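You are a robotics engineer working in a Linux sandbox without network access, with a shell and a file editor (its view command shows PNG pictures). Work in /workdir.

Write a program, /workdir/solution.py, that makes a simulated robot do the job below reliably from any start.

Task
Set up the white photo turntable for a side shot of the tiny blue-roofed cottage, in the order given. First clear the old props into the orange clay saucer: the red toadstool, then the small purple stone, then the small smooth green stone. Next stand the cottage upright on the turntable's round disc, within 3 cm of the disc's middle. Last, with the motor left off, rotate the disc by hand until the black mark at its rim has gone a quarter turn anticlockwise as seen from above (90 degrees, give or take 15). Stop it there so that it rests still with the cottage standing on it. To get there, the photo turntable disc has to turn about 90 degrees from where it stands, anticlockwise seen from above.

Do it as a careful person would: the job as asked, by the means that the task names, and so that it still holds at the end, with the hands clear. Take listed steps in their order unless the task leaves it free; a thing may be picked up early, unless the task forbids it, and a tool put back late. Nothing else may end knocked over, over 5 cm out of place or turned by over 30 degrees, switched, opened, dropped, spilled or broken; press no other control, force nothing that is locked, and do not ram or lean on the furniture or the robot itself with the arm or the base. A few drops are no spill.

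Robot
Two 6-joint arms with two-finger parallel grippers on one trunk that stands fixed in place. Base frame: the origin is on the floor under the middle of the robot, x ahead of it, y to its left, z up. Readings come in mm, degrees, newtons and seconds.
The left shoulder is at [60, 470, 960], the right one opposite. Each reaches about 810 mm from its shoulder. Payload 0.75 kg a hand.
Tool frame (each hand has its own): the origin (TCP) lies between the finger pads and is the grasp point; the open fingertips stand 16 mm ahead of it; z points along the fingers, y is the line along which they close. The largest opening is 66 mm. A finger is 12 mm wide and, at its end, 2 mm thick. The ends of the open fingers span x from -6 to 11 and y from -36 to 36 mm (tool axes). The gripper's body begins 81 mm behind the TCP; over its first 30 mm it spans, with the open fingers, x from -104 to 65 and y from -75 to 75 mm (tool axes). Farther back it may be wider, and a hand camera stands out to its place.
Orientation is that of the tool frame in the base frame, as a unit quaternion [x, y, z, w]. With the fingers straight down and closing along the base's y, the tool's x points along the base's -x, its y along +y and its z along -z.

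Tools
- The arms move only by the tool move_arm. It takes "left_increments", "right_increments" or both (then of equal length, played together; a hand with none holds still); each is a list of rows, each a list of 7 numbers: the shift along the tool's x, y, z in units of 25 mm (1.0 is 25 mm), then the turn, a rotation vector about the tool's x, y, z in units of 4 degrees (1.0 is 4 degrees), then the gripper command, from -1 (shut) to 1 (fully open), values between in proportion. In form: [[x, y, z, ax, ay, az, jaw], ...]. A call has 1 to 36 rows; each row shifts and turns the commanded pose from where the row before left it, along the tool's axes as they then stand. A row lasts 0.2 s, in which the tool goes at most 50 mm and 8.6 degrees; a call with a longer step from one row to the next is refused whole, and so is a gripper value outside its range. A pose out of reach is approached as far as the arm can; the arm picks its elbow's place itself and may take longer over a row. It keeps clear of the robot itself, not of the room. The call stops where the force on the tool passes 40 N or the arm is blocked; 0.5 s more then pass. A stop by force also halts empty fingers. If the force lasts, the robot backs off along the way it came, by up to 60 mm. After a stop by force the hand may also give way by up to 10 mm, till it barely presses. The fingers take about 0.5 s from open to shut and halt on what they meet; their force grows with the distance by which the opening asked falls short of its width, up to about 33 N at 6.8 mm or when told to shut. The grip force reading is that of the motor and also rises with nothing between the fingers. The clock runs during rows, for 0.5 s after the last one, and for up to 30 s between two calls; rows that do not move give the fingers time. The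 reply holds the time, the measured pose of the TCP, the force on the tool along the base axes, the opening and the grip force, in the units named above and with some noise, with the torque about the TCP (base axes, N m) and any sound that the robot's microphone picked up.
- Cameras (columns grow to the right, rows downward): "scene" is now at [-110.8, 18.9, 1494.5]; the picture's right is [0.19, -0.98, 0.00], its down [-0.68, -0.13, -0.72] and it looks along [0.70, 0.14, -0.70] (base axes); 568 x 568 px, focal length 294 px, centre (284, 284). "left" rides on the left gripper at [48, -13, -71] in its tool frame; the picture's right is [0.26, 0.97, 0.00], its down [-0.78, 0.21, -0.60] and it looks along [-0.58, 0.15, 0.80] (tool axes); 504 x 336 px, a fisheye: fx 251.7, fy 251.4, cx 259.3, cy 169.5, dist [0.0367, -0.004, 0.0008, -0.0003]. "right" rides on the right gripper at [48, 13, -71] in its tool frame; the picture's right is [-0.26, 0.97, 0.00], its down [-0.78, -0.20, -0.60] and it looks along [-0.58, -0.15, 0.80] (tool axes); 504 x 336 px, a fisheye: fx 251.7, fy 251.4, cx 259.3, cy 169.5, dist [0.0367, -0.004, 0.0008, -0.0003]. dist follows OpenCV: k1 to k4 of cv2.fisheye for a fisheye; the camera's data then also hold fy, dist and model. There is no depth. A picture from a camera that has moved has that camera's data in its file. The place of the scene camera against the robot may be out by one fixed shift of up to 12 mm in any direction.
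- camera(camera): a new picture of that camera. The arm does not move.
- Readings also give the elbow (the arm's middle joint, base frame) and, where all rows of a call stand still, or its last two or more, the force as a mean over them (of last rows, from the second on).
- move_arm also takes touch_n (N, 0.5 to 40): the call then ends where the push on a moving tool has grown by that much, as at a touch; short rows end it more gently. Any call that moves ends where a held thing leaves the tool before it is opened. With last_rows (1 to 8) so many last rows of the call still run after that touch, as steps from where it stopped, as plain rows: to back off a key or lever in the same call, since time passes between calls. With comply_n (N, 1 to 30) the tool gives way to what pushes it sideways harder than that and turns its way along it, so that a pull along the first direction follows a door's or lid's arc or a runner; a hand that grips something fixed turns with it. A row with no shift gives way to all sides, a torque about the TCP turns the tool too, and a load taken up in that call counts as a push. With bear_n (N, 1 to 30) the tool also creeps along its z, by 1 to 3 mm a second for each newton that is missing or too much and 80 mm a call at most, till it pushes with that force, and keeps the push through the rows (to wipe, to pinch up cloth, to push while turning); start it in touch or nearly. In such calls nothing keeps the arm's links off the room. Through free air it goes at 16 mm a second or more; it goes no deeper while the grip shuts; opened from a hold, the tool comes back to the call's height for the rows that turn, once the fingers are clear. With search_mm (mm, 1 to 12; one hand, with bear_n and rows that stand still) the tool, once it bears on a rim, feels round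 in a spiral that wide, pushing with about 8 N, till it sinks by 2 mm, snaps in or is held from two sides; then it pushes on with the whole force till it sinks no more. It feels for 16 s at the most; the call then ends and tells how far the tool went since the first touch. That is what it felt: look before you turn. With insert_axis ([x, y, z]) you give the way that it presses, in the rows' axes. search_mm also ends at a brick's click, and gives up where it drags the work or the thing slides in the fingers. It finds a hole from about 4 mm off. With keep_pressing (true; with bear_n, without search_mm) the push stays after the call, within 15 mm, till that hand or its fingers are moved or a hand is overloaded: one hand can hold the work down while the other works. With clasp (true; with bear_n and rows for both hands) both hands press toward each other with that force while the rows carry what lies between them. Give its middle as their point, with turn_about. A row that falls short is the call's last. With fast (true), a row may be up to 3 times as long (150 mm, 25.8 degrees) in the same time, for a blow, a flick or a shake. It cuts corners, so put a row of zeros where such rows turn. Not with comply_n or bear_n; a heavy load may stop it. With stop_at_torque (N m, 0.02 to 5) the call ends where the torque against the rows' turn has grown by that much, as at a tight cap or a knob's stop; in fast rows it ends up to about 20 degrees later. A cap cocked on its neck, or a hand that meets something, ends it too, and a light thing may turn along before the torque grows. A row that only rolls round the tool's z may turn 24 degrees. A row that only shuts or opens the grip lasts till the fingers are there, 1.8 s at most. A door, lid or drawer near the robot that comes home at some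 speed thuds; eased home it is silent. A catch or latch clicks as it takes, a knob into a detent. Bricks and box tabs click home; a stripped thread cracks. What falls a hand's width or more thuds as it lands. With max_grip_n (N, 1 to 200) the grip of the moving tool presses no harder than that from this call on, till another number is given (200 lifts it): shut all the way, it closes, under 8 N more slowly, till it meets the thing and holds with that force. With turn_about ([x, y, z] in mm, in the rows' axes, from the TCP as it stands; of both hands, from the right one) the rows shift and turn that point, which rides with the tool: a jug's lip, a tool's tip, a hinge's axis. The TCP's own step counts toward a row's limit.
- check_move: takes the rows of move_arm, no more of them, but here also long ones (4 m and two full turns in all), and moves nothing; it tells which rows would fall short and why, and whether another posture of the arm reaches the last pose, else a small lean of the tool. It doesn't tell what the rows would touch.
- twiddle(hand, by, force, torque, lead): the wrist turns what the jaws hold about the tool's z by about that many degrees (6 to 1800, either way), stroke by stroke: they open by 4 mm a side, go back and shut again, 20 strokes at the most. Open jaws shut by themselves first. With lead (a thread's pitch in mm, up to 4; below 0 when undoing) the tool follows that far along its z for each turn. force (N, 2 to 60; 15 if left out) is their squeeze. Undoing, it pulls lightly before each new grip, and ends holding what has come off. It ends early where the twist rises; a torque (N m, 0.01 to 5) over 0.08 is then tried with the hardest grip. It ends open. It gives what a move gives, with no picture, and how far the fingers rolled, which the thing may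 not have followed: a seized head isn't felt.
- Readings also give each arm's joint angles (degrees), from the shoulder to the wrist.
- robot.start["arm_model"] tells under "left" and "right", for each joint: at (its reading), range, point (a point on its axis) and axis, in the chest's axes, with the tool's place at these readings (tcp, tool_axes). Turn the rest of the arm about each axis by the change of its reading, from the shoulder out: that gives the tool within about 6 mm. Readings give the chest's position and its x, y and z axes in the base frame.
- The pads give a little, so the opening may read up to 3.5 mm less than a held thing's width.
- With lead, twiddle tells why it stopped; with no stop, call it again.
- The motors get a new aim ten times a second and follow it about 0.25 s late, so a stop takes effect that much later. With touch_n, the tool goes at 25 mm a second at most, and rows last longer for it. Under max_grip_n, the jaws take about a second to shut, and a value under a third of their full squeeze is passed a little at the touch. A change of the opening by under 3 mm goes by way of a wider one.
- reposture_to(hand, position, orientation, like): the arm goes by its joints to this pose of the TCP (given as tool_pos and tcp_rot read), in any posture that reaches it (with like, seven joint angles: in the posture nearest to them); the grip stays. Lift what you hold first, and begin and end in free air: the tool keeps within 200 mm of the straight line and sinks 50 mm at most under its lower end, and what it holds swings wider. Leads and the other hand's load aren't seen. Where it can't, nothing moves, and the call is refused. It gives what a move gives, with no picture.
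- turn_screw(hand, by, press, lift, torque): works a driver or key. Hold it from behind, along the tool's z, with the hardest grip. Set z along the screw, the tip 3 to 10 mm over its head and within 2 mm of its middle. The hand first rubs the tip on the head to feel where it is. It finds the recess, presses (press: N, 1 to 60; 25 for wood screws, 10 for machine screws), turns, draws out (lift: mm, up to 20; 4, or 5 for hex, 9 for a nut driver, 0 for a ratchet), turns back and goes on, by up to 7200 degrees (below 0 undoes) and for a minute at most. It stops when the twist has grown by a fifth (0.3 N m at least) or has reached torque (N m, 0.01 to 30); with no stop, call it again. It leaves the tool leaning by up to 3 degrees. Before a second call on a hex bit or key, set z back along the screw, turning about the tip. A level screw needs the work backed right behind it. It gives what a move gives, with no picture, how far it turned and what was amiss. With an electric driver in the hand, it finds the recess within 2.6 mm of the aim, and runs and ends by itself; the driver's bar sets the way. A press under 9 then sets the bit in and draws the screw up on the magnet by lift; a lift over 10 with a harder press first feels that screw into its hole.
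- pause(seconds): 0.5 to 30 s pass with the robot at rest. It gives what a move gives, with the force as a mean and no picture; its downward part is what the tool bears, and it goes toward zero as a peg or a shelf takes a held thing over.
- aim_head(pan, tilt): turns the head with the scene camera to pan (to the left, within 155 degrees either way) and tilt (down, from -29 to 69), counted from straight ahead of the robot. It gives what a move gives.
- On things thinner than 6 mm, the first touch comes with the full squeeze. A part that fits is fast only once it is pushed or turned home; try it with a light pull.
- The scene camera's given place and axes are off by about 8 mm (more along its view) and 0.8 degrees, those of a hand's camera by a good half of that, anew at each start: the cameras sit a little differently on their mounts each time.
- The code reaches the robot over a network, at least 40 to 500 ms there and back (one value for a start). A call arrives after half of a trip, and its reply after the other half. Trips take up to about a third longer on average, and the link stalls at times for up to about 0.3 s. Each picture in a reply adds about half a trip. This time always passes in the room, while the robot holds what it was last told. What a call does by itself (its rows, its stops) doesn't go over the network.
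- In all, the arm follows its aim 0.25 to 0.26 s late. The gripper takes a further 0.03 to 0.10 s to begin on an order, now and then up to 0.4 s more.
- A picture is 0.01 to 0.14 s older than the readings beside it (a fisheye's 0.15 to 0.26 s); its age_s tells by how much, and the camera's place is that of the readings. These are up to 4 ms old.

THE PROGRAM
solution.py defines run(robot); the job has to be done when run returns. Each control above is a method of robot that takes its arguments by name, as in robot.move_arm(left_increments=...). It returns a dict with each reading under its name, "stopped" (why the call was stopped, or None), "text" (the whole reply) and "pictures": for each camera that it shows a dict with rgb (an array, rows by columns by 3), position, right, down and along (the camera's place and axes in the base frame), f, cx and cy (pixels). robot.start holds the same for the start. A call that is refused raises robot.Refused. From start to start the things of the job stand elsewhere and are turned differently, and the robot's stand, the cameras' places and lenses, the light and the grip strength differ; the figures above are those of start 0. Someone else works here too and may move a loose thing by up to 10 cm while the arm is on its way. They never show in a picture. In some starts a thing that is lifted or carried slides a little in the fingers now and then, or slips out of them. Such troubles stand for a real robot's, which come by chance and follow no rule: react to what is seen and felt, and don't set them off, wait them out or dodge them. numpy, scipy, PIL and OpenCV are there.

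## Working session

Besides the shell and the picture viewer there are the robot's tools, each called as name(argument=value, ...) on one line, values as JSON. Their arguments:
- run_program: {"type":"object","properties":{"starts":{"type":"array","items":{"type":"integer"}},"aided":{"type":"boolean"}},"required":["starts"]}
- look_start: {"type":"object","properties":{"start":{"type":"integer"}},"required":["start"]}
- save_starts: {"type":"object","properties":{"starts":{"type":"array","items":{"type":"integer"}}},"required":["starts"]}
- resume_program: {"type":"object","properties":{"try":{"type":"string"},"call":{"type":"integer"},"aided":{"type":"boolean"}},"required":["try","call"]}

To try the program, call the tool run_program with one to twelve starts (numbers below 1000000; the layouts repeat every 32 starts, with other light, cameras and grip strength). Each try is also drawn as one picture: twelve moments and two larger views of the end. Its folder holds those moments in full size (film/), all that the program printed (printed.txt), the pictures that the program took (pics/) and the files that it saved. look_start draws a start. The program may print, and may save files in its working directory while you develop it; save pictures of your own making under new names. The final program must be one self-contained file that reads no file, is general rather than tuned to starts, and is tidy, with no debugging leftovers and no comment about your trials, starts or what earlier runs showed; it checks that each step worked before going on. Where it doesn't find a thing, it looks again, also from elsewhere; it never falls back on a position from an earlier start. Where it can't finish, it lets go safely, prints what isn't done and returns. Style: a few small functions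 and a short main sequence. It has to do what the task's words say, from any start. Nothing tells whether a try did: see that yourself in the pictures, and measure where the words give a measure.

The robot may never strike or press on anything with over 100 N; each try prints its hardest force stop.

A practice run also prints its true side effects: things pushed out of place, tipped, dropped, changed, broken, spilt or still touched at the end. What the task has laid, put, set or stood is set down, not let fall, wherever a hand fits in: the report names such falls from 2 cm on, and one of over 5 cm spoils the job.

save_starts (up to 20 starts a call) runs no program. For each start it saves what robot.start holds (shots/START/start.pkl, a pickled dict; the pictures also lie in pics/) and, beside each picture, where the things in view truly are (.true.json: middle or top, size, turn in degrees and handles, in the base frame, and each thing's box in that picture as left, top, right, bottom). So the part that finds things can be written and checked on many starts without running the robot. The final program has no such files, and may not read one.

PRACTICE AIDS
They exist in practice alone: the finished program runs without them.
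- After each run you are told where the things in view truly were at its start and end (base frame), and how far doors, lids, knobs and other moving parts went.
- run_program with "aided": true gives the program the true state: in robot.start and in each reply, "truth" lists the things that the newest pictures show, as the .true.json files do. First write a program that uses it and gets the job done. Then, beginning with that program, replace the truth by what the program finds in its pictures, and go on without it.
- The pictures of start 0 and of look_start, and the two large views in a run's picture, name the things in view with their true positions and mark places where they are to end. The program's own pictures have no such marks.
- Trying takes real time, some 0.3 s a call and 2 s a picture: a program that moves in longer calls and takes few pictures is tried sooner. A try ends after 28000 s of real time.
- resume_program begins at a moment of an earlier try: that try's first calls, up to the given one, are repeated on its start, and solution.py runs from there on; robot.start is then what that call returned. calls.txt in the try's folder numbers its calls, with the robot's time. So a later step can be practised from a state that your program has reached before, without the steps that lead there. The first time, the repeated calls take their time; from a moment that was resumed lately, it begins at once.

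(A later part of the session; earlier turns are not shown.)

run_program(starts=[355,357,329,330,333,336,337,338,341,342], aided=false)

```text
start 355: the program ran to its end; ended at 474 s after 261 calls; force stops 0; side effects: none; picture: runs/021_start355/film.png
truly, at the start (base frame, mm): clay toadstool middle [466.0, 89.0, 1002.0], turned 65.0 degrees; clay saucer middle [357.0, -157.0, 889.0], turned 160.0 degrees; tumbled amethyst middle [392.0, 175.0, 997.0], turned -10.0 degrees; tumbled jade middle [316.0, -254.0, 889.0], turned 104.0 degrees; tiny cottage middle [456.0, -143.0, 898.0], turned 33.0 degrees; turntable disc top [440.0, 120.0, 988.0], turned -90.0 degrees; photo turntable disc middle [440.0, 120.0, 982.0], turned to 0.0 degrees (shut 0.0, open 360.0); twine reel crank middle [390.0, 580.0, 1045.0], turned to -0.0 degrees (shut 0.0, open 360.0); clip jar clip middle [324.0, -399.0, 1047.0], turned to 0.0 degrees (shut 0.0, open 150.0); clip jar lid middle [379.0, -399.0, 1052.0], turned to -0.0 degrees (shut 0.0, open 220.0); photo turntable switch middle [277.0, 220.0, 932.0], turned to 0.0 degrees (shut 0.0, open 90.0); fern leaf middle [320.0, 700.0, 881.0], turned -180.0 degrees; clip jar middle [380.0, -399.0, 962.0], turned -90.0 degrees; moss cushion middle [510.0, -350.0, 893.0]; flower press crank middle [411.0, 900.0, 1108.0], turned to 0.0 degrees (shut 0.0, open 720.0)
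truly, at the end (base frame, mm): clay toadstool middle [370.0, -162.0, 898.0], turned 2.0 degrees; clay saucer middle [350.0, -163.0, 889.0], turned 158.0 degrees; tumbled amethyst middle [350.0, -143.0, 893.0], turned -63.0 degrees; tumbled jade middle [337.0, -173.0, 893.0], turned 54.0 degrees; tiny cottage middle [442.0, 120.0, 1006.0], turned 63.0 degrees; turntable disc top [440.0, 120.0, 988.0], turned 3.0 degrees; photo turntable disc middle [440.0, 120.0, 982.0], turned to 93.1 degrees (shut 0.0, open 360.0); clip jar clip middle [324.0, -559.0, 1047.0], turned to 0.0 degrees (shut 0.0, open 150.0); twine reel crank middle [390.0, 580.0, 1045.0], turned to -0.0 degrees (shut 0.0, open 360.0); clip jar lid middle [379.0, -559.0, 1052.0], turned to -0.0 degrees (shut 0.0, open 220.0); small spray bottle trigger middle [489.0, -619.0, 1060.0], turned to -0.0 degrees (shut 0.0, open 20.0); clip jar clip middle [324.0, -399.0, 1047.0], turned to 0.0 degrees (shut 0.0, open 150.0); clip jar lid middle [379.0, -399.0, 1052.0], turned to -0.0 degrees (shut 0.0, open 220.0); clip jar middle [380.0, -559.0, 962.0], turned -90.0 degrees; clip jar middle [380.0, -399.0, 962.0], turned -90.0 degrees; small spray bottle middle [520.0, -619.0, 992.0], turned 0.0 degrees
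truly, parts that move: photo turntable disc turns from 0 (shut) to 360 (open) degrees: 0 at the start, 0 to 93.1 on the way, 93.1 at the end; twine reel crank turns from 0 (shut) to 360 (open) degrees: -0 at the start, -0 to -0 on the way, -0 at the end; clip jar clip turns from 0 (shut) to 150 (open) degrees: 0 at the start, 0 to 0 on the way, 0 at the end; clip jar lid turns from 0 (shut) to 220 (open) degrees: -0 at the start, -0 to -0 on the way, -0 at the end; photo turntable switch turns from 0 (shut) to 90 (open) degrees: 0 at the start, 0 to 0 on the way, 0 at the end; flower press crank turns from 0 (shut) to 720 (open) degrees: 0 at the start, 0 to 0 on the way, 0 at the end; clip jar clip turns from 0 (shut) to 150 (open) degrees: 0 at the start, 0 to 0 on the way, 0 at the end; clip jar lid turns from 0 (shut) to 220 (open) degrees: -0 at the start, -0 to -0 on the way, -0 at the end

start 357: the program ran to its end; ended at 493 s after 304 calls; force stops 0; side effects: none; picture: runs/021_start357/film.png
truly, at the start (base frame, mm): clay toadstool middle [386.0, 193.0, 1002.0], turned -21.0 degrees; clay saucer middle [322.0, -21.0, 889.0], turned 18.0 degrees; tumbled amethyst middle [383.0, 241.0, 997.0], turned 80.0 degrees; tumbled jade middle [443.0, -261.0, 889.0], turned -155.0 degrees; tiny cottage middle [449.0, -170.0, 898.0], turned -119.0 degrees; turntable disc top [440.0, 220.0, 988.0], turned -90.0 degrees; photo turntable disc middle [440.0, 220.0, 982.0], turned to 0.0 degrees (shut 0.0, open 360.0); clip jar clip middle [324.0, -507.0, 1047.0], turned to 0.0 degrees (shut 0.0, open 150.0); clip jar lid middle [379.0, -507.0, 1052.0], turned to -0.0 degrees (shut 0.0, open 220.0); clip jar clip middle [324.0, -347.0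, 1047.0], turned to 0.0 degrees (shut 0.0, open 150.0); clip jar lid middle [379.0, -347.0, 1052.0], turned to -0.0 degrees (shut 0.0, open 220.0); clip jar middle [380.0, -507.0, 962.0], turned -90.0 degrees; small spray bottle trigger middle [489.0, -567.0, 1060.0], turned to -0.0 degrees (shut 0.0, open 20.0); clip jar middle [380.0, -347.0, 962.0], turned -90.0 degrees; photo turntable switch middle [277.0, 320.0, 932.0], turned to 0.0 degrees (shut 0.0, open 90.0); small spray bottle middle [520.0, -567.0, 992.0], turned 0.0 degrees
truly, at the end (base frame, mm): clay toadstool middle [338.0, -25.0, 898.0], turned -20.0 degrees; clay saucer middle [321.0, -21.0, 889.0], turned 19.0 degrees; tumbled amethyst middle [311.0, -1.0, 893.0], turned 93.0 degrees; tumbled jade middle [309.0, -33.0, 893.0], turned -122.0 degrees; tiny cottage middle [438.0, 217.0, 1006.0], turned 57.0 degrees; turntable disc top [440.0, 220.0, 988.0], turned -3.0 degrees; photo turntable disc middle [440.0, 220.0, 982.0], turned to 86.8 degrees (shut 0.0, open 360.0); clip jar clip middle [324.0, -507.0, 1047.0], turned to 0.0 degrees (shut 0.0, open 150.0); clip jar lid middle [379.0, -507.0, 1052.0], turned to -0.0 degrees (shut 0.0, open 220.0); twine reel crank middle [390.0, 680.0, 1045.0], turned to -0.0 degrees (shut 0.0, open 360.0); small spray bottle trigger middle [489.0, -567.0, 1060.0], turned to -0.0 degrees (shut 0.0, open 20.0); clip jar clip middle [324.0, -347.0, 1047.0], turned to 0.0 degrees (shut 0.0, open 150.0); clip jar lid middle [379.0, -347.0, 1052.0], turned to -0.0 degrees (shut 0.0, open 220.0); clip jar middle [380.0, -507.0, 962.0], turned -90.0 degrees; small spray bottle middle [520.0, -567.0, 992.0], turned 0.0 degrees; clip jar middle [380.0, -347.0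, 962.0], turned -90.0 degrees
truly, parts that move: photo turntable disc turns from 0 (shut) to 360 (open) degrees: 0 at the start, -0.6 to 87.3 on the way, 86.8 at the end; clip jar clip turns from 0 (shut) to 150 (open) degrees: 0 at the start, 0 to 0 on the way, 0 at the end; clip jar lid turns from 0 (shut) to 220 (open) degrees: -0 at the start, -0 to -0 on the way, -0 at the end; clip jar clip turns from 0 (shut) to 150 (open) degrees: 0 at the start, 0 to 0 on the way, 0 at the end; clip jar lid turns from 0 (shut) to 220 (open) degrees: -0 at the start, -0 to -0 on the way, -0 at the end; small spray bottle trigger turns from 0 (shut) to 20 (open) degrees: -0 at the start, -0 to -0 on the way, -0 at the end; photo turntable switch turns from 0 (shut) to 90 (open) degrees: 0 at the start, 0 to 0 on the way, 0 at the end; twine reel crank turns from 0 (shut) to 360 (open) degrees: -0 at the start, -0 to -0 on the way, -0 at the end

start 329: the program ran to its end; ended at 445 s after 240 calls; force stops 0; side effects: none; picture: runs/021_start329/film.png
truly, at the start (base frame, mm): clay toadstool middle [565.0, 262.0, 1002.0], turned -135.0 degrees; clay saucer middle [349.0, -37.0, 889.0], turned -69.0 degrees; tumbled amethyst middle [510.0, 194.0, 997.0], turned 87.0 degrees; tumbled jade middle [345.0, -200.0, 889.0], turned -51.0 degrees; tiny cottage middle [448.0, -83.0, 898.0], turned -1.0 degrees; turntable disc top [490.0, 220.0, 988.0], turned -90.0 degrees; photo turntable disc middle [490.0, 220.0, 982.0], turned to 0.0 degrees (shut 0.0, open 360.0); twine reel crank middle [440.0, 680.0, 1045.0], turned to -0.0 degrees (shut 0.0, open 360.0); clip jar lid middle [429.0, -338.0, 1052.0], turned to -0.0 degrees (shut 0.0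, open 220.0); fern leaf middle [370.0, 800.0, 881.0], turned -180.0 degrees; clip jar middle [430.0, -338.0, 962.0], turned -90.0 degrees; flower press crank middle [461.0, 1000.0, 1108.0], turned to 0.0 degrees (shut 0.0, open 720.0); fern leaf middle [510.0, 800.0, 881.0], turned 180.0 degrees; moss cushion middle [560.0, -250.0, 893.0]; photo turntable switch middle [327.0, 320.0, 932.0], turned to 0.0 degrees (shut 0.0, open 90.0); clip jar clip middle [374.0, -498.0, 1047.0], turned to 0.0 degrees (shut 0.0, open 150.0)
truly, at the end (base frame, mm): clay toadstool middle [364.0, -47.0, 898.0], turned -143.0 degrees; clay saucer middle [346.0, -37.0, 889.0], turned -59.0 degrees; tumbled amethyst middle [337.0, -18.0, 893.0], turned 107.0 degrees; tumbled jade middle [331.0, -47.0, 893.0], turned -141.0 degrees; tiny cottage middle [486.0, 214.0, 1006.0], turned 46.0 degrees; turntable disc top [490.0, 220.0, 988.0], turned -1.0 degrees; photo turntable disc middle [490.0, 220.0, 982.0], turned to 88.8 degrees (shut 0.0, open 360.0); clip jar clip middle [374.0, -498.0, 1047.0], turned to 0.0 degrees (shut 0.0, open 150.0); clip jar lid middle [429.0, -498.0, 1052.0], turned to -0.0 degrees (shut 0.0, open 220.0); twine reel crank middle [440.0, 680.0, 1045.0], turned to -0.0 degrees (shut 0.0, open 360.0); small spray bottle trigger middle [539.0, -558.0, 1060.0], turned to -0.0 degrees (shut 0.0, open 20.0); clip jar lid middle [429.0, -338.0, 1052.0], turned to -0.0 degrees (shut 0.0, open 220.0); clip jar middle [430.0, -498.0, 962.0], turned -90.0 degrees; small spray bottle middle [570.0, -558.0, 992.0], turned 0.0 degrees; clip jar middle [430.0, -338.0, 962.0], turned -90.0 degrees; photo turntable switch middle [327.0, 320.0, 932.0], turned to 0.0 degrees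 (shut 0.0, open 90.0)
truly, parts that move: photo turntable disc turns from 0 (shut) to 360 (open) degrees: 0 at the start, -3.4 to 89.6 on the way, 88.8 at the end; twine reel crank turns from 0 (shut) to 360 (open) degrees: -0 at the start, -0 to -0 on the way, -0 at the end; clip jar lid turns from 0 (shut) to 220 (open) degrees: -0 at the start, -0 to -0 on the way, -0 at the end; flower press crank turns from 0 (shut) to 720 (open) degrees: 0 at the start, 0 to 0 on the way, 0 at the end; photo turntable switch turns from 0 (shut) to 90 (open) degrees: 0 at the start, 0 to 0 on the way, 0 at the end; clip jar clip turns from 0 (shut) to 150 (open) degrees: 0 at the start, 0 to 0 on the way, 0 at the end; clip jar lid turns from 0 (shut) to 220 (open) degrees: -0 at the start, -0 to -0 on the way, -0 at the end; clip jar lid turns from 0 (shut) to 220 (open) degrees: -0 at the start, -0 to -0 on the way, -0 at the end

start 330: the program ran to its end; ended at 366 s after 246 calls; force stops 0; side effects: none; picture: runs/021_start330/film.png
truly, at the start (base frame, mm): clay toadstool middle [388.0, 197.0, 1002.0], turned -8.0 degrees; clay saucer middle [295.0, -156.0, 889.0], turned 178.0 degrees; tumbled amethyst middle [410.0, 291.0, 997.0], turned -63.0 degrees; tumbled jade middle [449.0, -160.0, 889.0], turned 72.0 degrees; tiny cottage middle [314.0, -5.0, 898.0], turned -163.0 degrees; turntable disc top [440.0, 220.0, 988.0], turned -90.0 degrees; photo turntable disc middle [440.0, 220.0, 982.0], turned to 0.0 degrees (shut 0.0, open 360.0); clip jar clip middle [324.0, -464.0, 1047.0], turned to 0.0 degrees (shut 0.0, open 150.0); clip jar lid middle [379.0, -464.0, 1052.0], turned to -0.0 degrees (shut 0.0, open 220.0); clip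 jar clip middle [324.0, -304.0, 1047.0], turned to 0.0 degrees (shut 0.0, open 150.0); clip jar lid middle [379.0, -304.0, 1052.0], turned to -0.0 degrees (shut 0.0, open 220.0); small spray bottle trigger middle [489.0, -524.0, 1060.0], turned to -0.0 degrees (shut 0.0, open 20.0); clip jar middle [380.0, -464.0, 962.0], turned -90.0 degrees; photo turntable switch middle [277.0, 320.0, 932.0], turned to 0.0 degrees (shut 0.0, open 90.0); clip jar middle [380.0, -304.0, 962.0], turned -90.0 degrees; small spray bottle middle [520.0, -524.0, 992.0], turned 0.0 degrees
truly, at the end (base frame, mm): clay toadstool middle [310.0, -171.0, 898.0], turned -66.0 degrees; clay saucer middle [295.0, -159.0, 889.0], turned -179.0 degrees; tumbled amethyst middle [291.0, -139.0, 893.0], turned -97.0 degrees; tumbled jade middle [280.0, -166.0, 893.0], turned 37.0 degrees; tiny cottage middle [439.0, 218.0, 1006.0], turned -117.0 degrees; turntable disc top [440.0, 220.0, 988.0], turned 1.0 degrees; photo turntable disc middle [440.0, 220.0, 982.0], turned to 91.4 degrees (shut 0.0, open 360.0); clip jar clip middle [324.0, -464.0, 1047.0], turned to 0.0 degrees (shut 0.0, open 150.0); twine reel crank middle [390.0, 680.0, 1045.0], turned to -0.0 degrees (shut 0.0, open 360.0); clip jar lid middle [379.0, -464.0, 1052.0], turned to -0.0 degrees (shut 0.0, open 220.0); small spray bottle trigger middle [489.0, -524.0, 1060.0], turned to -0.0 degrees (shut 0.0, open 20.0); clip jar middle [380.0, -464.0, 962.0], turned -90.0 degrees; clip jar lid middle [379.0, -304.0, 1052.0], turned to -0.0 degrees (shut 0.0, open 220.0); small spray bottle middle [520.0, -524.0, 992.0], turned 0.0 degrees; photo turntable switch middle [277.0, 320.0, 932.0], turned to 0.0 degrees (shut 0.0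, open 90.0); clip jar middle [380.0, -304.0, 962.0], turned -90.0 degrees
truly, parts that move: photo turntable disc turns from 0 (shut) to 360 (open) degrees: 0 at the start, -1 to 91.9 on the way, 91.4 at the end; clip jar clip turns from 0 (shut) to 150 (open) degrees: 0 at the start, 0 to 0 on the way, 0 at the end; clip jar lid turns from 0 (shut) to 220 (open) degrees: -0 at the start, -0 to -0 on the way, -0 at the end; clip jar clip turns from 0 (shut) to 150 (open) degrees: 0 at the start, 0 to 0 on the way, 0 at the end; clip jar lid turns from 0 (shut) to 220 (open) degrees: -0 at the start, -0 to -0 on the way, -0 at the end; small spray bottle trigger turns from 0 (shut) to 20 (open) degrees: -0 at the start, -0 to -0 on the way, -0 at the end; photo turntable switch turns from 0 (shut) to 90 (open) degrees: 0 at the start, 0 to 0 on the way, 0 at the end; twine reel crank turns from 0 (shut) to 360 (open) degrees: -0 at the start, -0 to -0 on the way, -0 at the end

start 333: the program ran to its end; ended at 386 s after 260 calls; force stops 0; side effects: none; picture: runs/021_start333/film.png
truly, at the start (base frame, mm): clay toadstool middle [534.0, 57.0, 1002.0], turned -8.0 degrees; clay saucer middle [365.0, -165.0, 889.0], turned 53.0 degrees; tumbled amethyst middle [425.0, 113.0, 997.0], turned 114.0 degrees; tumbled jade middle [493.0, -352.0, 889.0], turned 30.0 degrees; tiny cottage middle [556.0, -287.0, 898.0], turned -29.0 degrees; turntable disc top [490.0, 70.0, 988.0], turned -90.0 degrees; photo turntable disc middle [490.0, 70.0, 982.0], turned to -0.0 degrees (shut 0.0, open 360.0); twine reel crank middle [440.0, 530.0, 1045.0], turned to -0.0 degrees (shut 0.0, open 360.0); clip jar clip middle [374.0, -486.0, 1047.0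], turned to 0.0 degrees (shut 0.0, open 150.0); clip jar lid middle [429.0, -486.0, 1052.0], turned to -0.0 degrees (shut 0.0, open 220.0); fern leaf middle [370.0, 650.0, 881.0], turned -180.0 degrees; clip jar middle [430.0, -486.0, 962.0], turned -90.0 degrees; photo turntable switch middle [327.0, 170.0, 932.0], turned to 0.0 degrees (shut 0.0, open 90.0); fern leaf middle [510.0, 650.0, 881.0], turned 180.0 degrees; flower press crank middle [461.0, 850.0, 1108.0], turned to 0.0 degrees (shut 0.0, open 720.0); moss cushion middle [560.0, -400.0, 893.0]
truly, at the end (base frame, mm): clay toadstool middle [380.0, -166.0, 898.0], turned -47.0 degrees; clay saucer middle [363.0, -163.0, 889.0], turned 57.0 degrees; tumbled amethyst middle [354.0, -146.0, 893.0], turned 161.0 degrees; tumbled jade middle [349.0, -174.0, 893.0], turned 57.0 degrees; tiny cottage middle [495.0, 69.0, 1006.0], turned 140.0 degrees; turntable disc top [490.0, 70.0, 988.0], turned 0.0 degrees; photo turntable disc middle [490.0, 70.0, 982.0], turned to 89.7 degrees (shut 0.0, open 360.0); clip jar clip middle [374.0, -646.0, 1047.0], turned to 0.0 degrees (shut 0.0, open 150.0); clip jar clip middle [374.0, -486.0, 1047.0], turned to 0.0 degrees (shut 0.0, open 150.0); clip jar lid middle [429.0, -646.0, 1052.0], turned to -0.0 degrees (shut 0.0, open 220.0); clip jar lid middle [429.0, -486.0, 1052.0], turned to -0.0 degrees (shut 0.0, open 220.0); twine reel crank middle [440.0, 530.0, 1045.0], turned to -0.0 degrees (shut 0.0, open 360.0); small spray bottle trigger middle [539.0, -706.0, 1060.0], turned to -0.0 degrees (shut 0.0, open 20.0); clip jar middle [430.0, -646.0, 962.0], turned -90.0 degrees; clip jar middle [430.0, -486.0, 962.0], turned -90.0 degrees; fern leaf middle [370.0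, 650.0, 881.0], turned -180.0 degrees
truly, parts that move: photo turntable disc turns from 0 (shut) to 360 (open) degrees: -0 at the start, -2.5 to 89.7 on the way, 89.7 at the end; twine reel crank turns from 0 (shut) to 360 (open) degrees: -0 at the start, -0 to -0 on the way, -0 at the end; clip jar clip turns from 0 (shut) to 150 (open) degrees: 0 at the start, 0 to 0 on the way, 0 at the end; clip jar lid turns from 0 (shut) to 220 (open) degrees: -0 at the start, -0 to -0 on the way, -0 at the end; photo turntable switch turns from 0 (shut) to 90 (open) degrees: 0 at the start, 0 to 0 on the way, 0 at the end; flower press crank turns from 0 (shut) to 720 (open) degrees: 0 at the start, 0 to 0 on the way, 0 at the end; flower press platen slides from 0 (shut) to 36 (open) mm: 0 at the start, 0 to 0 on the way, 0 at the end; clip jar clip turns from 0 (shut) to 150 (open) degrees: 0 at the start, 0 to 0 on the way, 0 at the end

start 336: the program ran to its end; ended at 553 s after 321 calls; force stops 0; side effects: none; picture: runs/021_start336/film.png
truly, at the start (base frame, mm): clay toadstool middle [523.0, 208.0, 1002.0], turned 31.0 degrees; clay saucer middle [389.0, -64.0, 889.0], turned 18.0 degrees; tumbled amethyst middle [469.0, 238.0, 997.0], turned 48.0 degrees; tumbled jade middle [494.0, -157.0, 889.0], turned 46.0 degrees; tiny cottage middle [568.0, -171.0, 898.0], turned -126.0 degrees; turntable disc top [490.0, 170.0, 988.0], turned -90.0 degrees; photo turntable disc middle [490.0, 170.0, 982.0], turned to 0.0 degrees (shut 0.0, open 360.0); clip jar clip middle [374.0, -546.0, 1047.0], turned to 0.0 degrees (shut 0.0, open 150.0); clip jar clip middle [374.0, -386.0, 1047.0], turned to 0.0 degrees (shut 0.0, open 150.0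); clip jar lid middle [429.0, -546.0, 1052.0], turned to -0.0 degrees (shut 0.0, open 220.0); clip jar lid middle [429.0, -386.0, 1052.0], turned to -0.0 degrees (shut 0.0, open 220.0); clip jar middle [430.0, -546.0, 962.0], turned -90.0 degrees; clip jar middle [430.0, -386.0, 962.0], turned -90.0 degrees; photo turntable switch middle [327.0, 270.0, 932.0], turned to 0.0 degrees (shut 0.0, open 90.0); small spray bottle trigger middle [539.0, -606.0, 1060.0], turned to -0.0 degrees (shut 0.0, open 20.0); small spray bottle middle [570.0, -606.0, 992.0], turned 0.0 degrees
truly, at the end (base frame, mm): clay toadstool middle [391.0, -78.0, 898.0], turned 17.0 degrees; clay saucer middle [378.0, -71.0, 889.0], turned 14.0 degrees; tumbled amethyst middle [373.0, -53.0, 893.0], turned -40.0 degrees; tumbled jade middle [362.0, -77.0, 893.0], turned 37.0 degrees; tiny cottage middle [491.0, 171.0, 1006.0], turned 90.0 degrees; turntable disc top [490.0, 170.0, 988.0], turned 4.0 degrees; photo turntable disc middle [490.0, 170.0, 982.0], turned to 93.9 degrees (shut 0.0, open 360.0); clip jar clip middle [374.0, -546.0, 1047.0], turned to 0.0 degrees (shut 0.0, open 150.0); clip jar lid middle [429.0, -546.0, 1052.0], turned to -0.0 degrees (shut 0.0, open 220.0); twine reel crank middle [440.0, 630.0, 1045.0], turned to -0.0 degrees (shut 0.0, open 360.0); clip jar clip middle [374.0, -386.0, 1047.0], turned to 0.0 degrees (shut 0.0, open 150.0); small spray bottle trigger middle [539.0, -606.0, 1060.0], turned to -0.0 degrees (shut 0.0, open 20.0); clip jar lid middle [429.0, -386.0, 1052.0], turned to -0.0 degrees (shut 0.0, open 220.0); clip jar middle [430.0, -546.0, 962.0], turned -90.0 degrees; clip jar middle [430.0, -386.0, 962.0], turned -90.0 degrees; small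 spray bottle middle [570.0, -606.0, 992.0], turned 0.0 degrees
truly, parts that move: photo turntable disc turns from 0 (shut) to 360 (open) degrees: 0 at the start, 0 to 94.8 on the way, 93.9 at the end; clip jar clip turns from 0 (shut) to 150 (open) degrees: 0 at the start, 0 to 0 on the way, 0 at the end; clip jar clip turns from 0 (shut) to 150 (open) degrees: 0 at the start, 0 to 0 on the way, 0 at the end; clip jar lid turns from 0 (shut) to 220 (open) degrees: -0 at the start, -0 to -0 on the way, -0 at the end; clip jar lid turns from 0 (shut) to 220 (open) degrees: -0 at the start, -0 to -0 on the way, -0 at the end; photo turntable switch turns from 0 (shut) to 90 (open) degrees: 0 at the start, 0 to 0 on the way, 0 at the end; small spray bottle trigger turns from 0 (shut) to 20 (open) degrees: -0 at the start, -0 to -0 on the way, -0 at the end; twine reel crank turns from 0 (shut) to 360 (open) degrees: -0 at the start, -0 to -0 on the way, -0 at the end

start 337: the program ran to its end; ended at 400 s after 254 calls; force stops 0; side effects: none; picture: runs/021_start337/film.png
truly, at the start (base frame, mm): clay toadstool middle [473.0, 316.0, 1002.0], turned 21.0 degrees; clay saucer middle [414.0, 87.0, 889.0], turned 118.0 degrees; tumbled amethyst middle [417.0, 291.0, 997.0], turned -87.0 degrees; tumbled jade middle [458.0, -73.0, 889.0], turned -153.0 degrees; tiny cottage middle [559.0, 16.0, 898.0], turned -94.0 degrees; turntable disc top [440.0, 320.0, 988.0], turned -90.0 degrees; photo turntable disc middle [440.0, 320.0, 982.0], turned to -0.0 degrees (shut 0.0, open 360.0); clip jar clip middle [324.0, -366.0, 1047.0], turned to 0.0 degrees (shut 0.0, open 150.0); clip jar lid middle [379.0, -366.0, 1052.0], turned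 to -0.0 degrees (shut 0.0, open 220.0); small spray bottle trigger middle [489.0, -426.0, 1060.0], turned to -0.0 degrees (shut 0.0, open 20.0); clip jar middle [380.0, -366.0, 962.0], turned -90.0 degrees; photo turntable switch middle [277.0, 420.0, 932.0], turned to 0.0 degrees (shut 0.0, open 90.0); clip jar clip middle [324.0, -206.0, 1047.0], turned to 0.0 degrees (shut 0.0, open 150.0); clip jar lid middle [379.0, -206.0, 1052.0], turned to -0.0 degrees (shut 0.0, open 220.0); small spray bottle middle [520.0, -426.0, 992.0], turned 0.0 degrees; clip jar middle [380.0, -206.0, 962.0], turned -90.0 degrees
truly, at the end (base frame, mm): clay toadstool middle [425.0, 81.0, 898.0], turned -21.0 degrees; clay saucer middle [410.0, 89.0, 889.0], turned 120.0 degrees; tumbled amethyst middle [400.0, 108.0, 893.0], turned -64.0 degrees; tumbled jade middle [394.0, 81.0, 893.0], turned -131.0 degrees; tiny cottage middle [434.0, 320.0, 1006.0], turned -62.0 degrees; turntable disc top [440.0, 320.0, 988.0], turned 2.0 degrees; photo turntable disc middle [440.0, 320.0, 982.0], turned to 91.9 degrees (shut 0.0, open 360.0); twine reel crank middle [390.0, 780.0, 1045.0], turned to -0.0 degrees (shut 0.0, open 360.0); clip jar clip middle [324.0, -366.0, 1047.0], turned to 0.0 degrees (shut 0.0, open 150.0); clip jar lid middle [379.0, -366.0, 1052.0], turned to -0.0 degrees (shut 0.0, open 220.0); small spray bottle trigger middle [489.0, -426.0, 1060.0], turned to -0.0 degrees (shut 0.0, open 20.0); photo turntable switch middle [277.0, 420.0, 932.0], turned to 0.0 degrees (shut 0.0, open 90.0); clip jar middle [380.0, -366.0, 962.0], turned -90.0 degrees; small spray bottle middle [520.0, -426.0, 992.0], turned 0.0 degrees; clip jar clip middle [324.0, -206.0, 1047.0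], turned to 0.0 degrees (shut 0.0, open 150.0); clip jar lid middle [379.0, -206.0, 1052.0], turned to -0.0 degrees (shut 0.0, open 220.0)
truly, parts that move: photo turntable disc turns from 0 (shut) to 360 (open) degrees: -0 at the start, -0 to 92.7 on the way, 91.9 at the end; clip jar clip turns from 0 (shut) to 150 (open) degrees: 0 at the start, 0 to 0 on the way, 0 at the end; clip jar lid turns from 0 (shut) to 220 (open) degrees: -0 at the start, -0 to -0 on the way, -0 at the end; small spray bottle trigger turns from 0 (shut) to 20 (open) degrees: -0 at the start, -0 to -0 on the way, -0 at the end; photo turntable switch turns from 0 (shut) to 90 (open) degrees: 0 at the start, 0 to 0 on the way, 0 at the end; clip jar clip turns from 0 (shut) to 150 (open) degrees: 0 at the start, 0 to 0 on the way, 0 at the end; clip jar lid turns from 0 (shut) to 220 (open) degrees: -0 at the start, -0 to -0 on the way, -0 at the end; twine reel crank turns from 0 (shut) to 360 (open) degrees: -0 at the start, -0 to -0 on the way, -0 at the end

start 338: the program ran to its end; ended at 553 s after 307 calls; force stops 0; side effects: none; picture: runs/021_start338/film.png
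truly, at the start (base frame, mm): clay toadstool middle [412.0, 142.0, 1002.0], turned -35.0 degrees; clay saucer middle [432.0, -10.0, 889.0], turned -105.0 degrees; tumbled amethyst middle [438.0, 233.0, 997.0], turned -98.0 degrees; tumbled jade middle [379.0, -172.0, 889.0], turned -19.0 degrees; tiny cottage middle [507.0, -135.0, 898.0], turned 99.0 degrees; turntable disc top [440.0, 220.0, 988.0], turned -90.0 degrees; photo turntable disc middle [440.0, 220.0, 982.0], turned to -0.0 degrees (shut 0.0, open 360.0); clip jar clip middle [324.0, -468.0, 1047.0], turned to 0.0 degrees (shut 0.0, open 150.0); clip jar lid middle [379.0, -468.0, 1052.0], turned to -0.0 degrees (shut 0.0, open 220.0); clip jar clip middle [324.0, -308.0, 1047.0], turned to 0.0 degrees (shut 0.0, open 150.0); clip jar lid middle [379.0, -308.0, 1052.0], turned to -0.0 degrees (shut 0.0, open 220.0); small spray bottle trigger middle [489.0, -528.0, 1060.0], turned to -0.0 degrees (shut 0.0, open 20.0); clip jar middle [380.0, -468.0, 962.0], turned -90.0 degrees; clip jar middle [380.0, -308.0, 962.0], turned -90.0 degrees; small spray bottle middle [520.0, -528.0, 992.0], turned 0.0 degrees; photo turntable switch middle [277.0, 320.0, 932.0], turned to 0.0 degrees (shut 0.0, open 90.0)
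truly, at the end (base frame, mm): clay toadstool middle [446.0, -16.0, 898.0], turned -80.0 degrees; clay saucer middle [429.0, -16.0, 889.0], turned -107.0 degrees; tumbled amethyst middle [416.0, -1.0, 893.0], turned -37.0 degrees; tumbled jade middle [415.0, -26.0, 893.0], turned 61.0 degrees; tiny cottage middle [440.0, 223.0, 1006.0], turned -114.0 degrees; turntable disc top [440.0, 220.0, 988.0], turned 0.0 degrees; photo turntable disc middle [440.0, 220.0, 982.0], turned to 90.4 degrees (shut 0.0, open 360.0); clip jar clip middle [324.0, -468.0, 1047.0], turned to 0.0 degrees (shut 0.0, open 150.0); twine reel crank middle [390.0, 680.0, 1045.0], turned to -0.0 degrees (shut 0.0, open 360.0); clip jar lid middle [379.0, -468.0, 1052.0], turned to -0.0 degrees (shut 0.0, open 220.0); small spray bottle trigger middle [489.0, -528.0, 1060.0], turned to -0.0 degrees (shut 0.0, open 20.0); clip jar middle [380.0, -468.0, 962.0], turned -90.0 degrees; clip jar lid middle [379.0, -308.0, 1052.0], turned to -0.0 degrees (shut 0.0, open 220.0); small spray bottle middle [520.0, -528.0, 992.0], turned 0.0 degrees; photo turntable switch middle [277.0, 320.0, 932.0], turned to 0.0 degrees (shut 0.0, open 90.0); clip jar middle [380.0, -308.0, 962.0], turned -90.0 degrees
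truly, parts that move: photo turntable disc turns from 0 (shut) to 360 (open) degrees: -0 at the start, -5.4 to 91.2 on the way, 90.4 at the end; clip jar clip turns from 0 (shut) to 150 (open) degrees: 0 at the start, 0 to 0 on the way, 0 at the end; clip jar lid turns from 0 (shut) to 220 (open) degrees: -0 at the start, -0 to -0 on the way, -0 at the end; clip jar clip turns from 0 (shut) to 150 (open) degrees: 0 at the start, 0 to 0 on the way, 0 at the end; clip jar lid turns from 0 (shut) to 220 (open) degrees: -0 at the start, -0 to -0 on the way, -0 at the end; small spray bottle trigger turns from 0 (shut) to 20 (open) degrees: -0 at the start, -0 to -0 on the way, -0 at the end; photo turntable switch turns from 0 (shut) to 90 (open) degrees: 0 at the start, 0 to 0 on the way, 0 at the end; twine reel crank turns from 0 (shut) to 360 (open) degrees: -0 at the start, -0 to -0 on the way, -0 at the end

start 341: the program ran to its end; ended at 454 s after 249 calls; force stops 0; side effects: none; picture: runs/021_start341/film.png
truly, at the start (base frame, mm): clay toadstool middle [387.0, 168.0, 1002.0], turned -175.0 degrees; clay saucer middle [385.0, -136.0, 889.0], turned -90.0 degrees; tumbled amethyst middle [416.0, 231.0, 997.0], turned 75.0 degrees; tumbled jade middle [301.0, -213.0, 889.0], turned -152.0 degrees; tiny cottage middle [513.0, -42.0, 898.0], turned 111.0 degrees; turntable disc top [440.0, 220.0, 988.0], turned -90.0 degrees; photo turntable disc middle [440.0, 220.0, 982.0], turned to 0.0 degrees (shut 0.0, open 360.0); clip jar clip middle [324.0, -361.0, 1047.0], turned to 0.0 degrees (shut 0.0, open 150.0); clip jar lid middle [379.0, -361.0, 1052.0], turned to -0.0 degrees (shut 0.0, open 220.0); photo turntable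 switch middle [277.0, 320.0, 932.0], turned to 0.0 degrees (shut 0.0, open 90.0); clip jar middle [380.0, -361.0, 962.0], turned -90.0 degrees; moss cushion middle [510.0, -250.0, 893.0]; moss cushion middle [509.0, -350.0, 893.0]; pipettes drawer middle [389.0, -125.0, 736.0], slid to 0.0 (shut 0.0, open 270.0)
truly, at the end (base frame, mm): clay toadstool middle [395.0, -142.0, 898.0], turned 140.0 degrees; clay saucer middle [379.0, -133.0, 889.0], turned -90.0 degrees; tumbled amethyst middle [367.0, -116.0, 893.0], turned 130.0 degrees; tumbled jade middle [365.0, -145.0, 893.0], turned -127.0 degrees; tiny cottage middle [439.0, 216.0, 1006.0], turned -95.0 degrees; turntable disc top [440.0, 220.0, 988.0], turned 2.0 degrees; photo turntable disc middle [440.0, 220.0, 982.0], turned to 91.6 degrees (shut 0.0, open 360.0); clip jar clip middle [324.0, -521.0, 1047.0], turned to 0.0 degrees (shut 0.0, open 150.0); clip jar lid middle [379.0, -521.0, 1052.0], turned to -0.0 degrees (shut 0.0, open 220.0); twine reel crank middle [390.0, 680.0, 1045.0], turned to -0.0 degrees (shut 0.0, open 360.0); small spray bottle trigger middle [489.0, -581.0, 1060.0], turned to -0.0 degrees (shut 0.0, open 20.0); clip jar clip middle [324.0, -361.0, 1047.0], turned to 0.0 degrees (shut 0.0, open 150.0); clip jar lid middle [379.0, -361.0, 1052.0], turned to -0.0 degrees (shut 0.0, open 220.0); clip jar middle [380.0, -521.0, 962.0], turned -90.0 degrees; small spray bottle middle [520.0, -581.0, 992.0], turned 0.0 degrees; clip jar middle [380.0, -361.0, 962.0], turned -90.0 degrees
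truly, parts that move: photo turntable disc turns from 0 (shut) to 360 (open) degrees: 0 at the start, -0.7 to 92.4 on the way, 91.6 at the end; clip jar clip turns from 0 (shut) to 150 (open) degrees: 0 at the start, 0 to 0 on the way, 0 at the end; clip jar lid turns from 0 (shut) to 220 (open) degrees: -0 at the start, -0 to -0 on the way, -0 at the end; photo turntable switch turns from 0 (shut) to 90 (open) degrees: 0 at the start, 0 to 0 on the way, 0 at the end; pipettes drawer slides from 0 (shut) to 270 (open) mm: 0 at the start, 0 to 0 on the way, 0 at the end; twine reel crank turns from 0 (shut) to 360 (open) degrees: -0 at the start, -0 to -0 on the way, -0 at the end; clip jar clip turns from 0 (shut) to 150 (open) degrees: 0 at the start, 0 to 0 on the way, 0 at the end; clip jar lid turns from 0 (shut) to 220 (open) degrees: -0 at the start, -0 to -0 on the way, -0 at the end

start 342: the program ran to its end; ended at 418 s after 244 calls; force stops 0; side effects: none; picture: runs/021_start342/film.png
truly, at the start (base frame, mm): clay toadstool middle [473.0, 349.0, 1002.0], turned 47.0 degrees; clay saucer middle [347.0, -92.0, 889.0], turned -26.0 degrees; tumbled amethyst middle [434.0, 297.0, 997.0], turned -77.0 degrees; tumbled jade middle [459.0, -162.0, 889.0], turned -174.0 degrees; tiny cottage middle [497.0, -59.0, 898.0], turned -165.0 degrees; turntable disc top [440.0, 270.0, 988.0], turned -90.0 degrees; photo turntable disc middle [440.0, 270.0, 982.0], turned to -0.0 degrees (shut 0.0, open 360.0); clip jar clip middle [324.0, -440.0, 1047.0], turned to 0.0 degrees (shut 0.0, open 150.0); clip jar lid middle [379.0, -440.0, 1052.0], turned to -0.0 degrees (shut 0.0, open 220.0); small spray bottle trigger middle [489.0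, -500.0, 1060.0], turned to -0.0 degrees (shut 0.0, open 20.0); clip jar clip middle [324.0, -280.0, 1047.0], turned to 0.0 degrees (shut 0.0, open 150.0); clip jar lid middle [379.0, -280.0, 1052.0], turned to -0.0 degrees (shut 0.0, open 220.0); clip jar middle [380.0, -440.0, 962.0], turned -90.0 degrees; clip jar middle [380.0, -280.0, 962.0], turned -90.0 degrees; small spray bottle middle [520.0, -500.0, 992.0], turned 0.0 degrees; photo turntable switch middle [277.0, 370.0, 932.0], turned to 0.0 degrees (shut 0.0, open 90.0)
truly, at the end (base frame, mm): clay toadstool middle [360.0, -96.0, 898.0], turned 46.0 degrees; clay saucer middle [343.0, -89.0, 889.0], turned -19.0 degrees; tumbled amethyst middle [334.0, -69.0, 893.0], turned -69.0 degrees; tumbled jade middle [326.0, -97.0, 893.0], turned -126.0 degrees; tiny cottage middle [441.0, 268.0, 1006.0], turned 16.0 degrees; turntable disc top [440.0, 270.0, 988.0], turned -1.0 degrees; photo turntable disc middle [440.0, 270.0, 982.0], turned to 89.2 degrees (shut 0.0, open 360.0); clip jar clip middle [324.0, -440.0, 1047.0], turned to 0.0 degrees (shut 0.0, open 150.0); clip jar lid middle [379.0, -440.0, 1052.0], turned to -0.0 degrees (shut 0.0, open 220.0); twine reel crank middle [390.0, 730.0, 1045.0], turned to -0.0 degrees (shut 0.0, open 360.0); small spray bottle trigger middle [489.0, -500.0, 1060.0], turned to -0.0 degrees (shut 0.0, open 20.0); clip jar middle [380.0, -440.0, 962.0], turned -90.0 degrees; clip jar lid middle [379.0, -280.0, 1052.0], turned to -0.0 degrees (shut 0.0, open 220.0); small spray bottle middle [520.0, -500.0, 992.0], turned 0.0 degrees; photo turntable switch middle [277.0, 370.0, 932.0], turned to 0.0 degrees (shut 0.0, open 90.0); clip jar middle [380.0, -280.0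, 962.0], turned -90.0 degrees
truly, parts that move: photo turntable disc turns from 0 (shut) to 360 (open) degrees: -0 at the start, -5.3 to 89.8 on the way, 89.2 at the end; clip jar clip turns from 0 (shut) to 150 (open) degrees: 0 at the start, 0 to 0 on the way, 0 at the end; clip jar lid turns from 0 (shut) to 220 (open) degrees: -0 at the start, -0 to -0 on the way, -0 at the end; small spray bottle trigger turns from 0 (shut) to 20 (open) degrees: -0 at the start, -0 to -0 on the way, -0 at the end; clip jar clip turns from 0 (shut) to 150 (open) degrees: 0 at the start, 0 to 0 on the way, 0 at the end; clip jar lid turns from 0 (shut) to 220 (open) degrees: -0 at the start, -0 to -0 on the way, -0 at the end; photo turntable switch turns from 0 (shut) to 90 (open) degrees: 0 at the start, 0 to 0 on the way, 0 at the end; twine reel crank turns from 0 (shut) to 360 (open) degrees: -0 at the start, -0 to -0 on the way, -0 at the end
```

View /workdir/runs/021_start336/film.png

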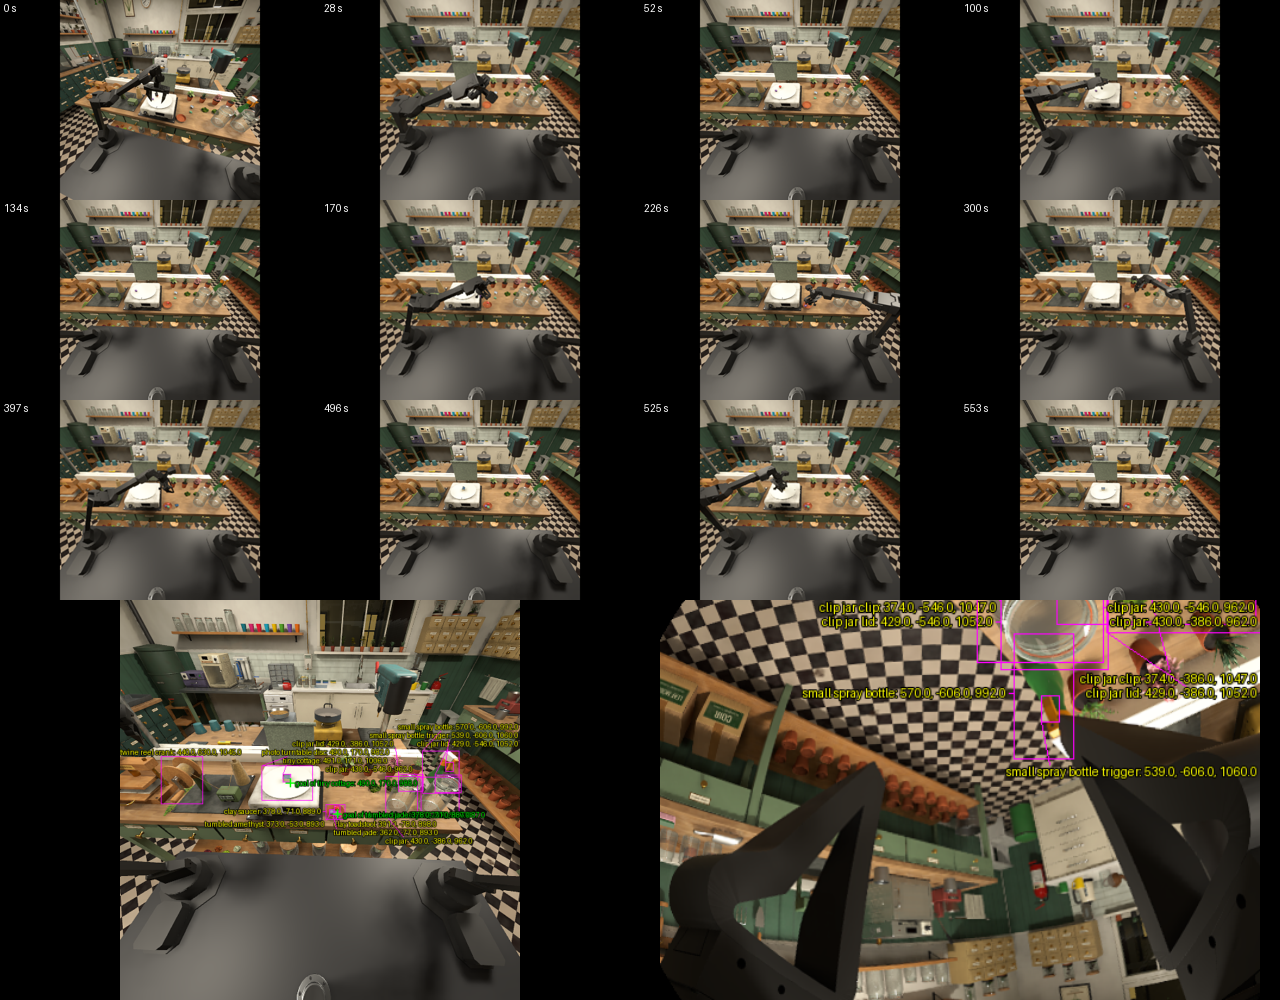

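```bash
cd /workdir && cp solution.py old/solution_021.py && cp p1.py old/p1_f.py && cp p2.py old/p2_f.py
```

```text
(no output)
```

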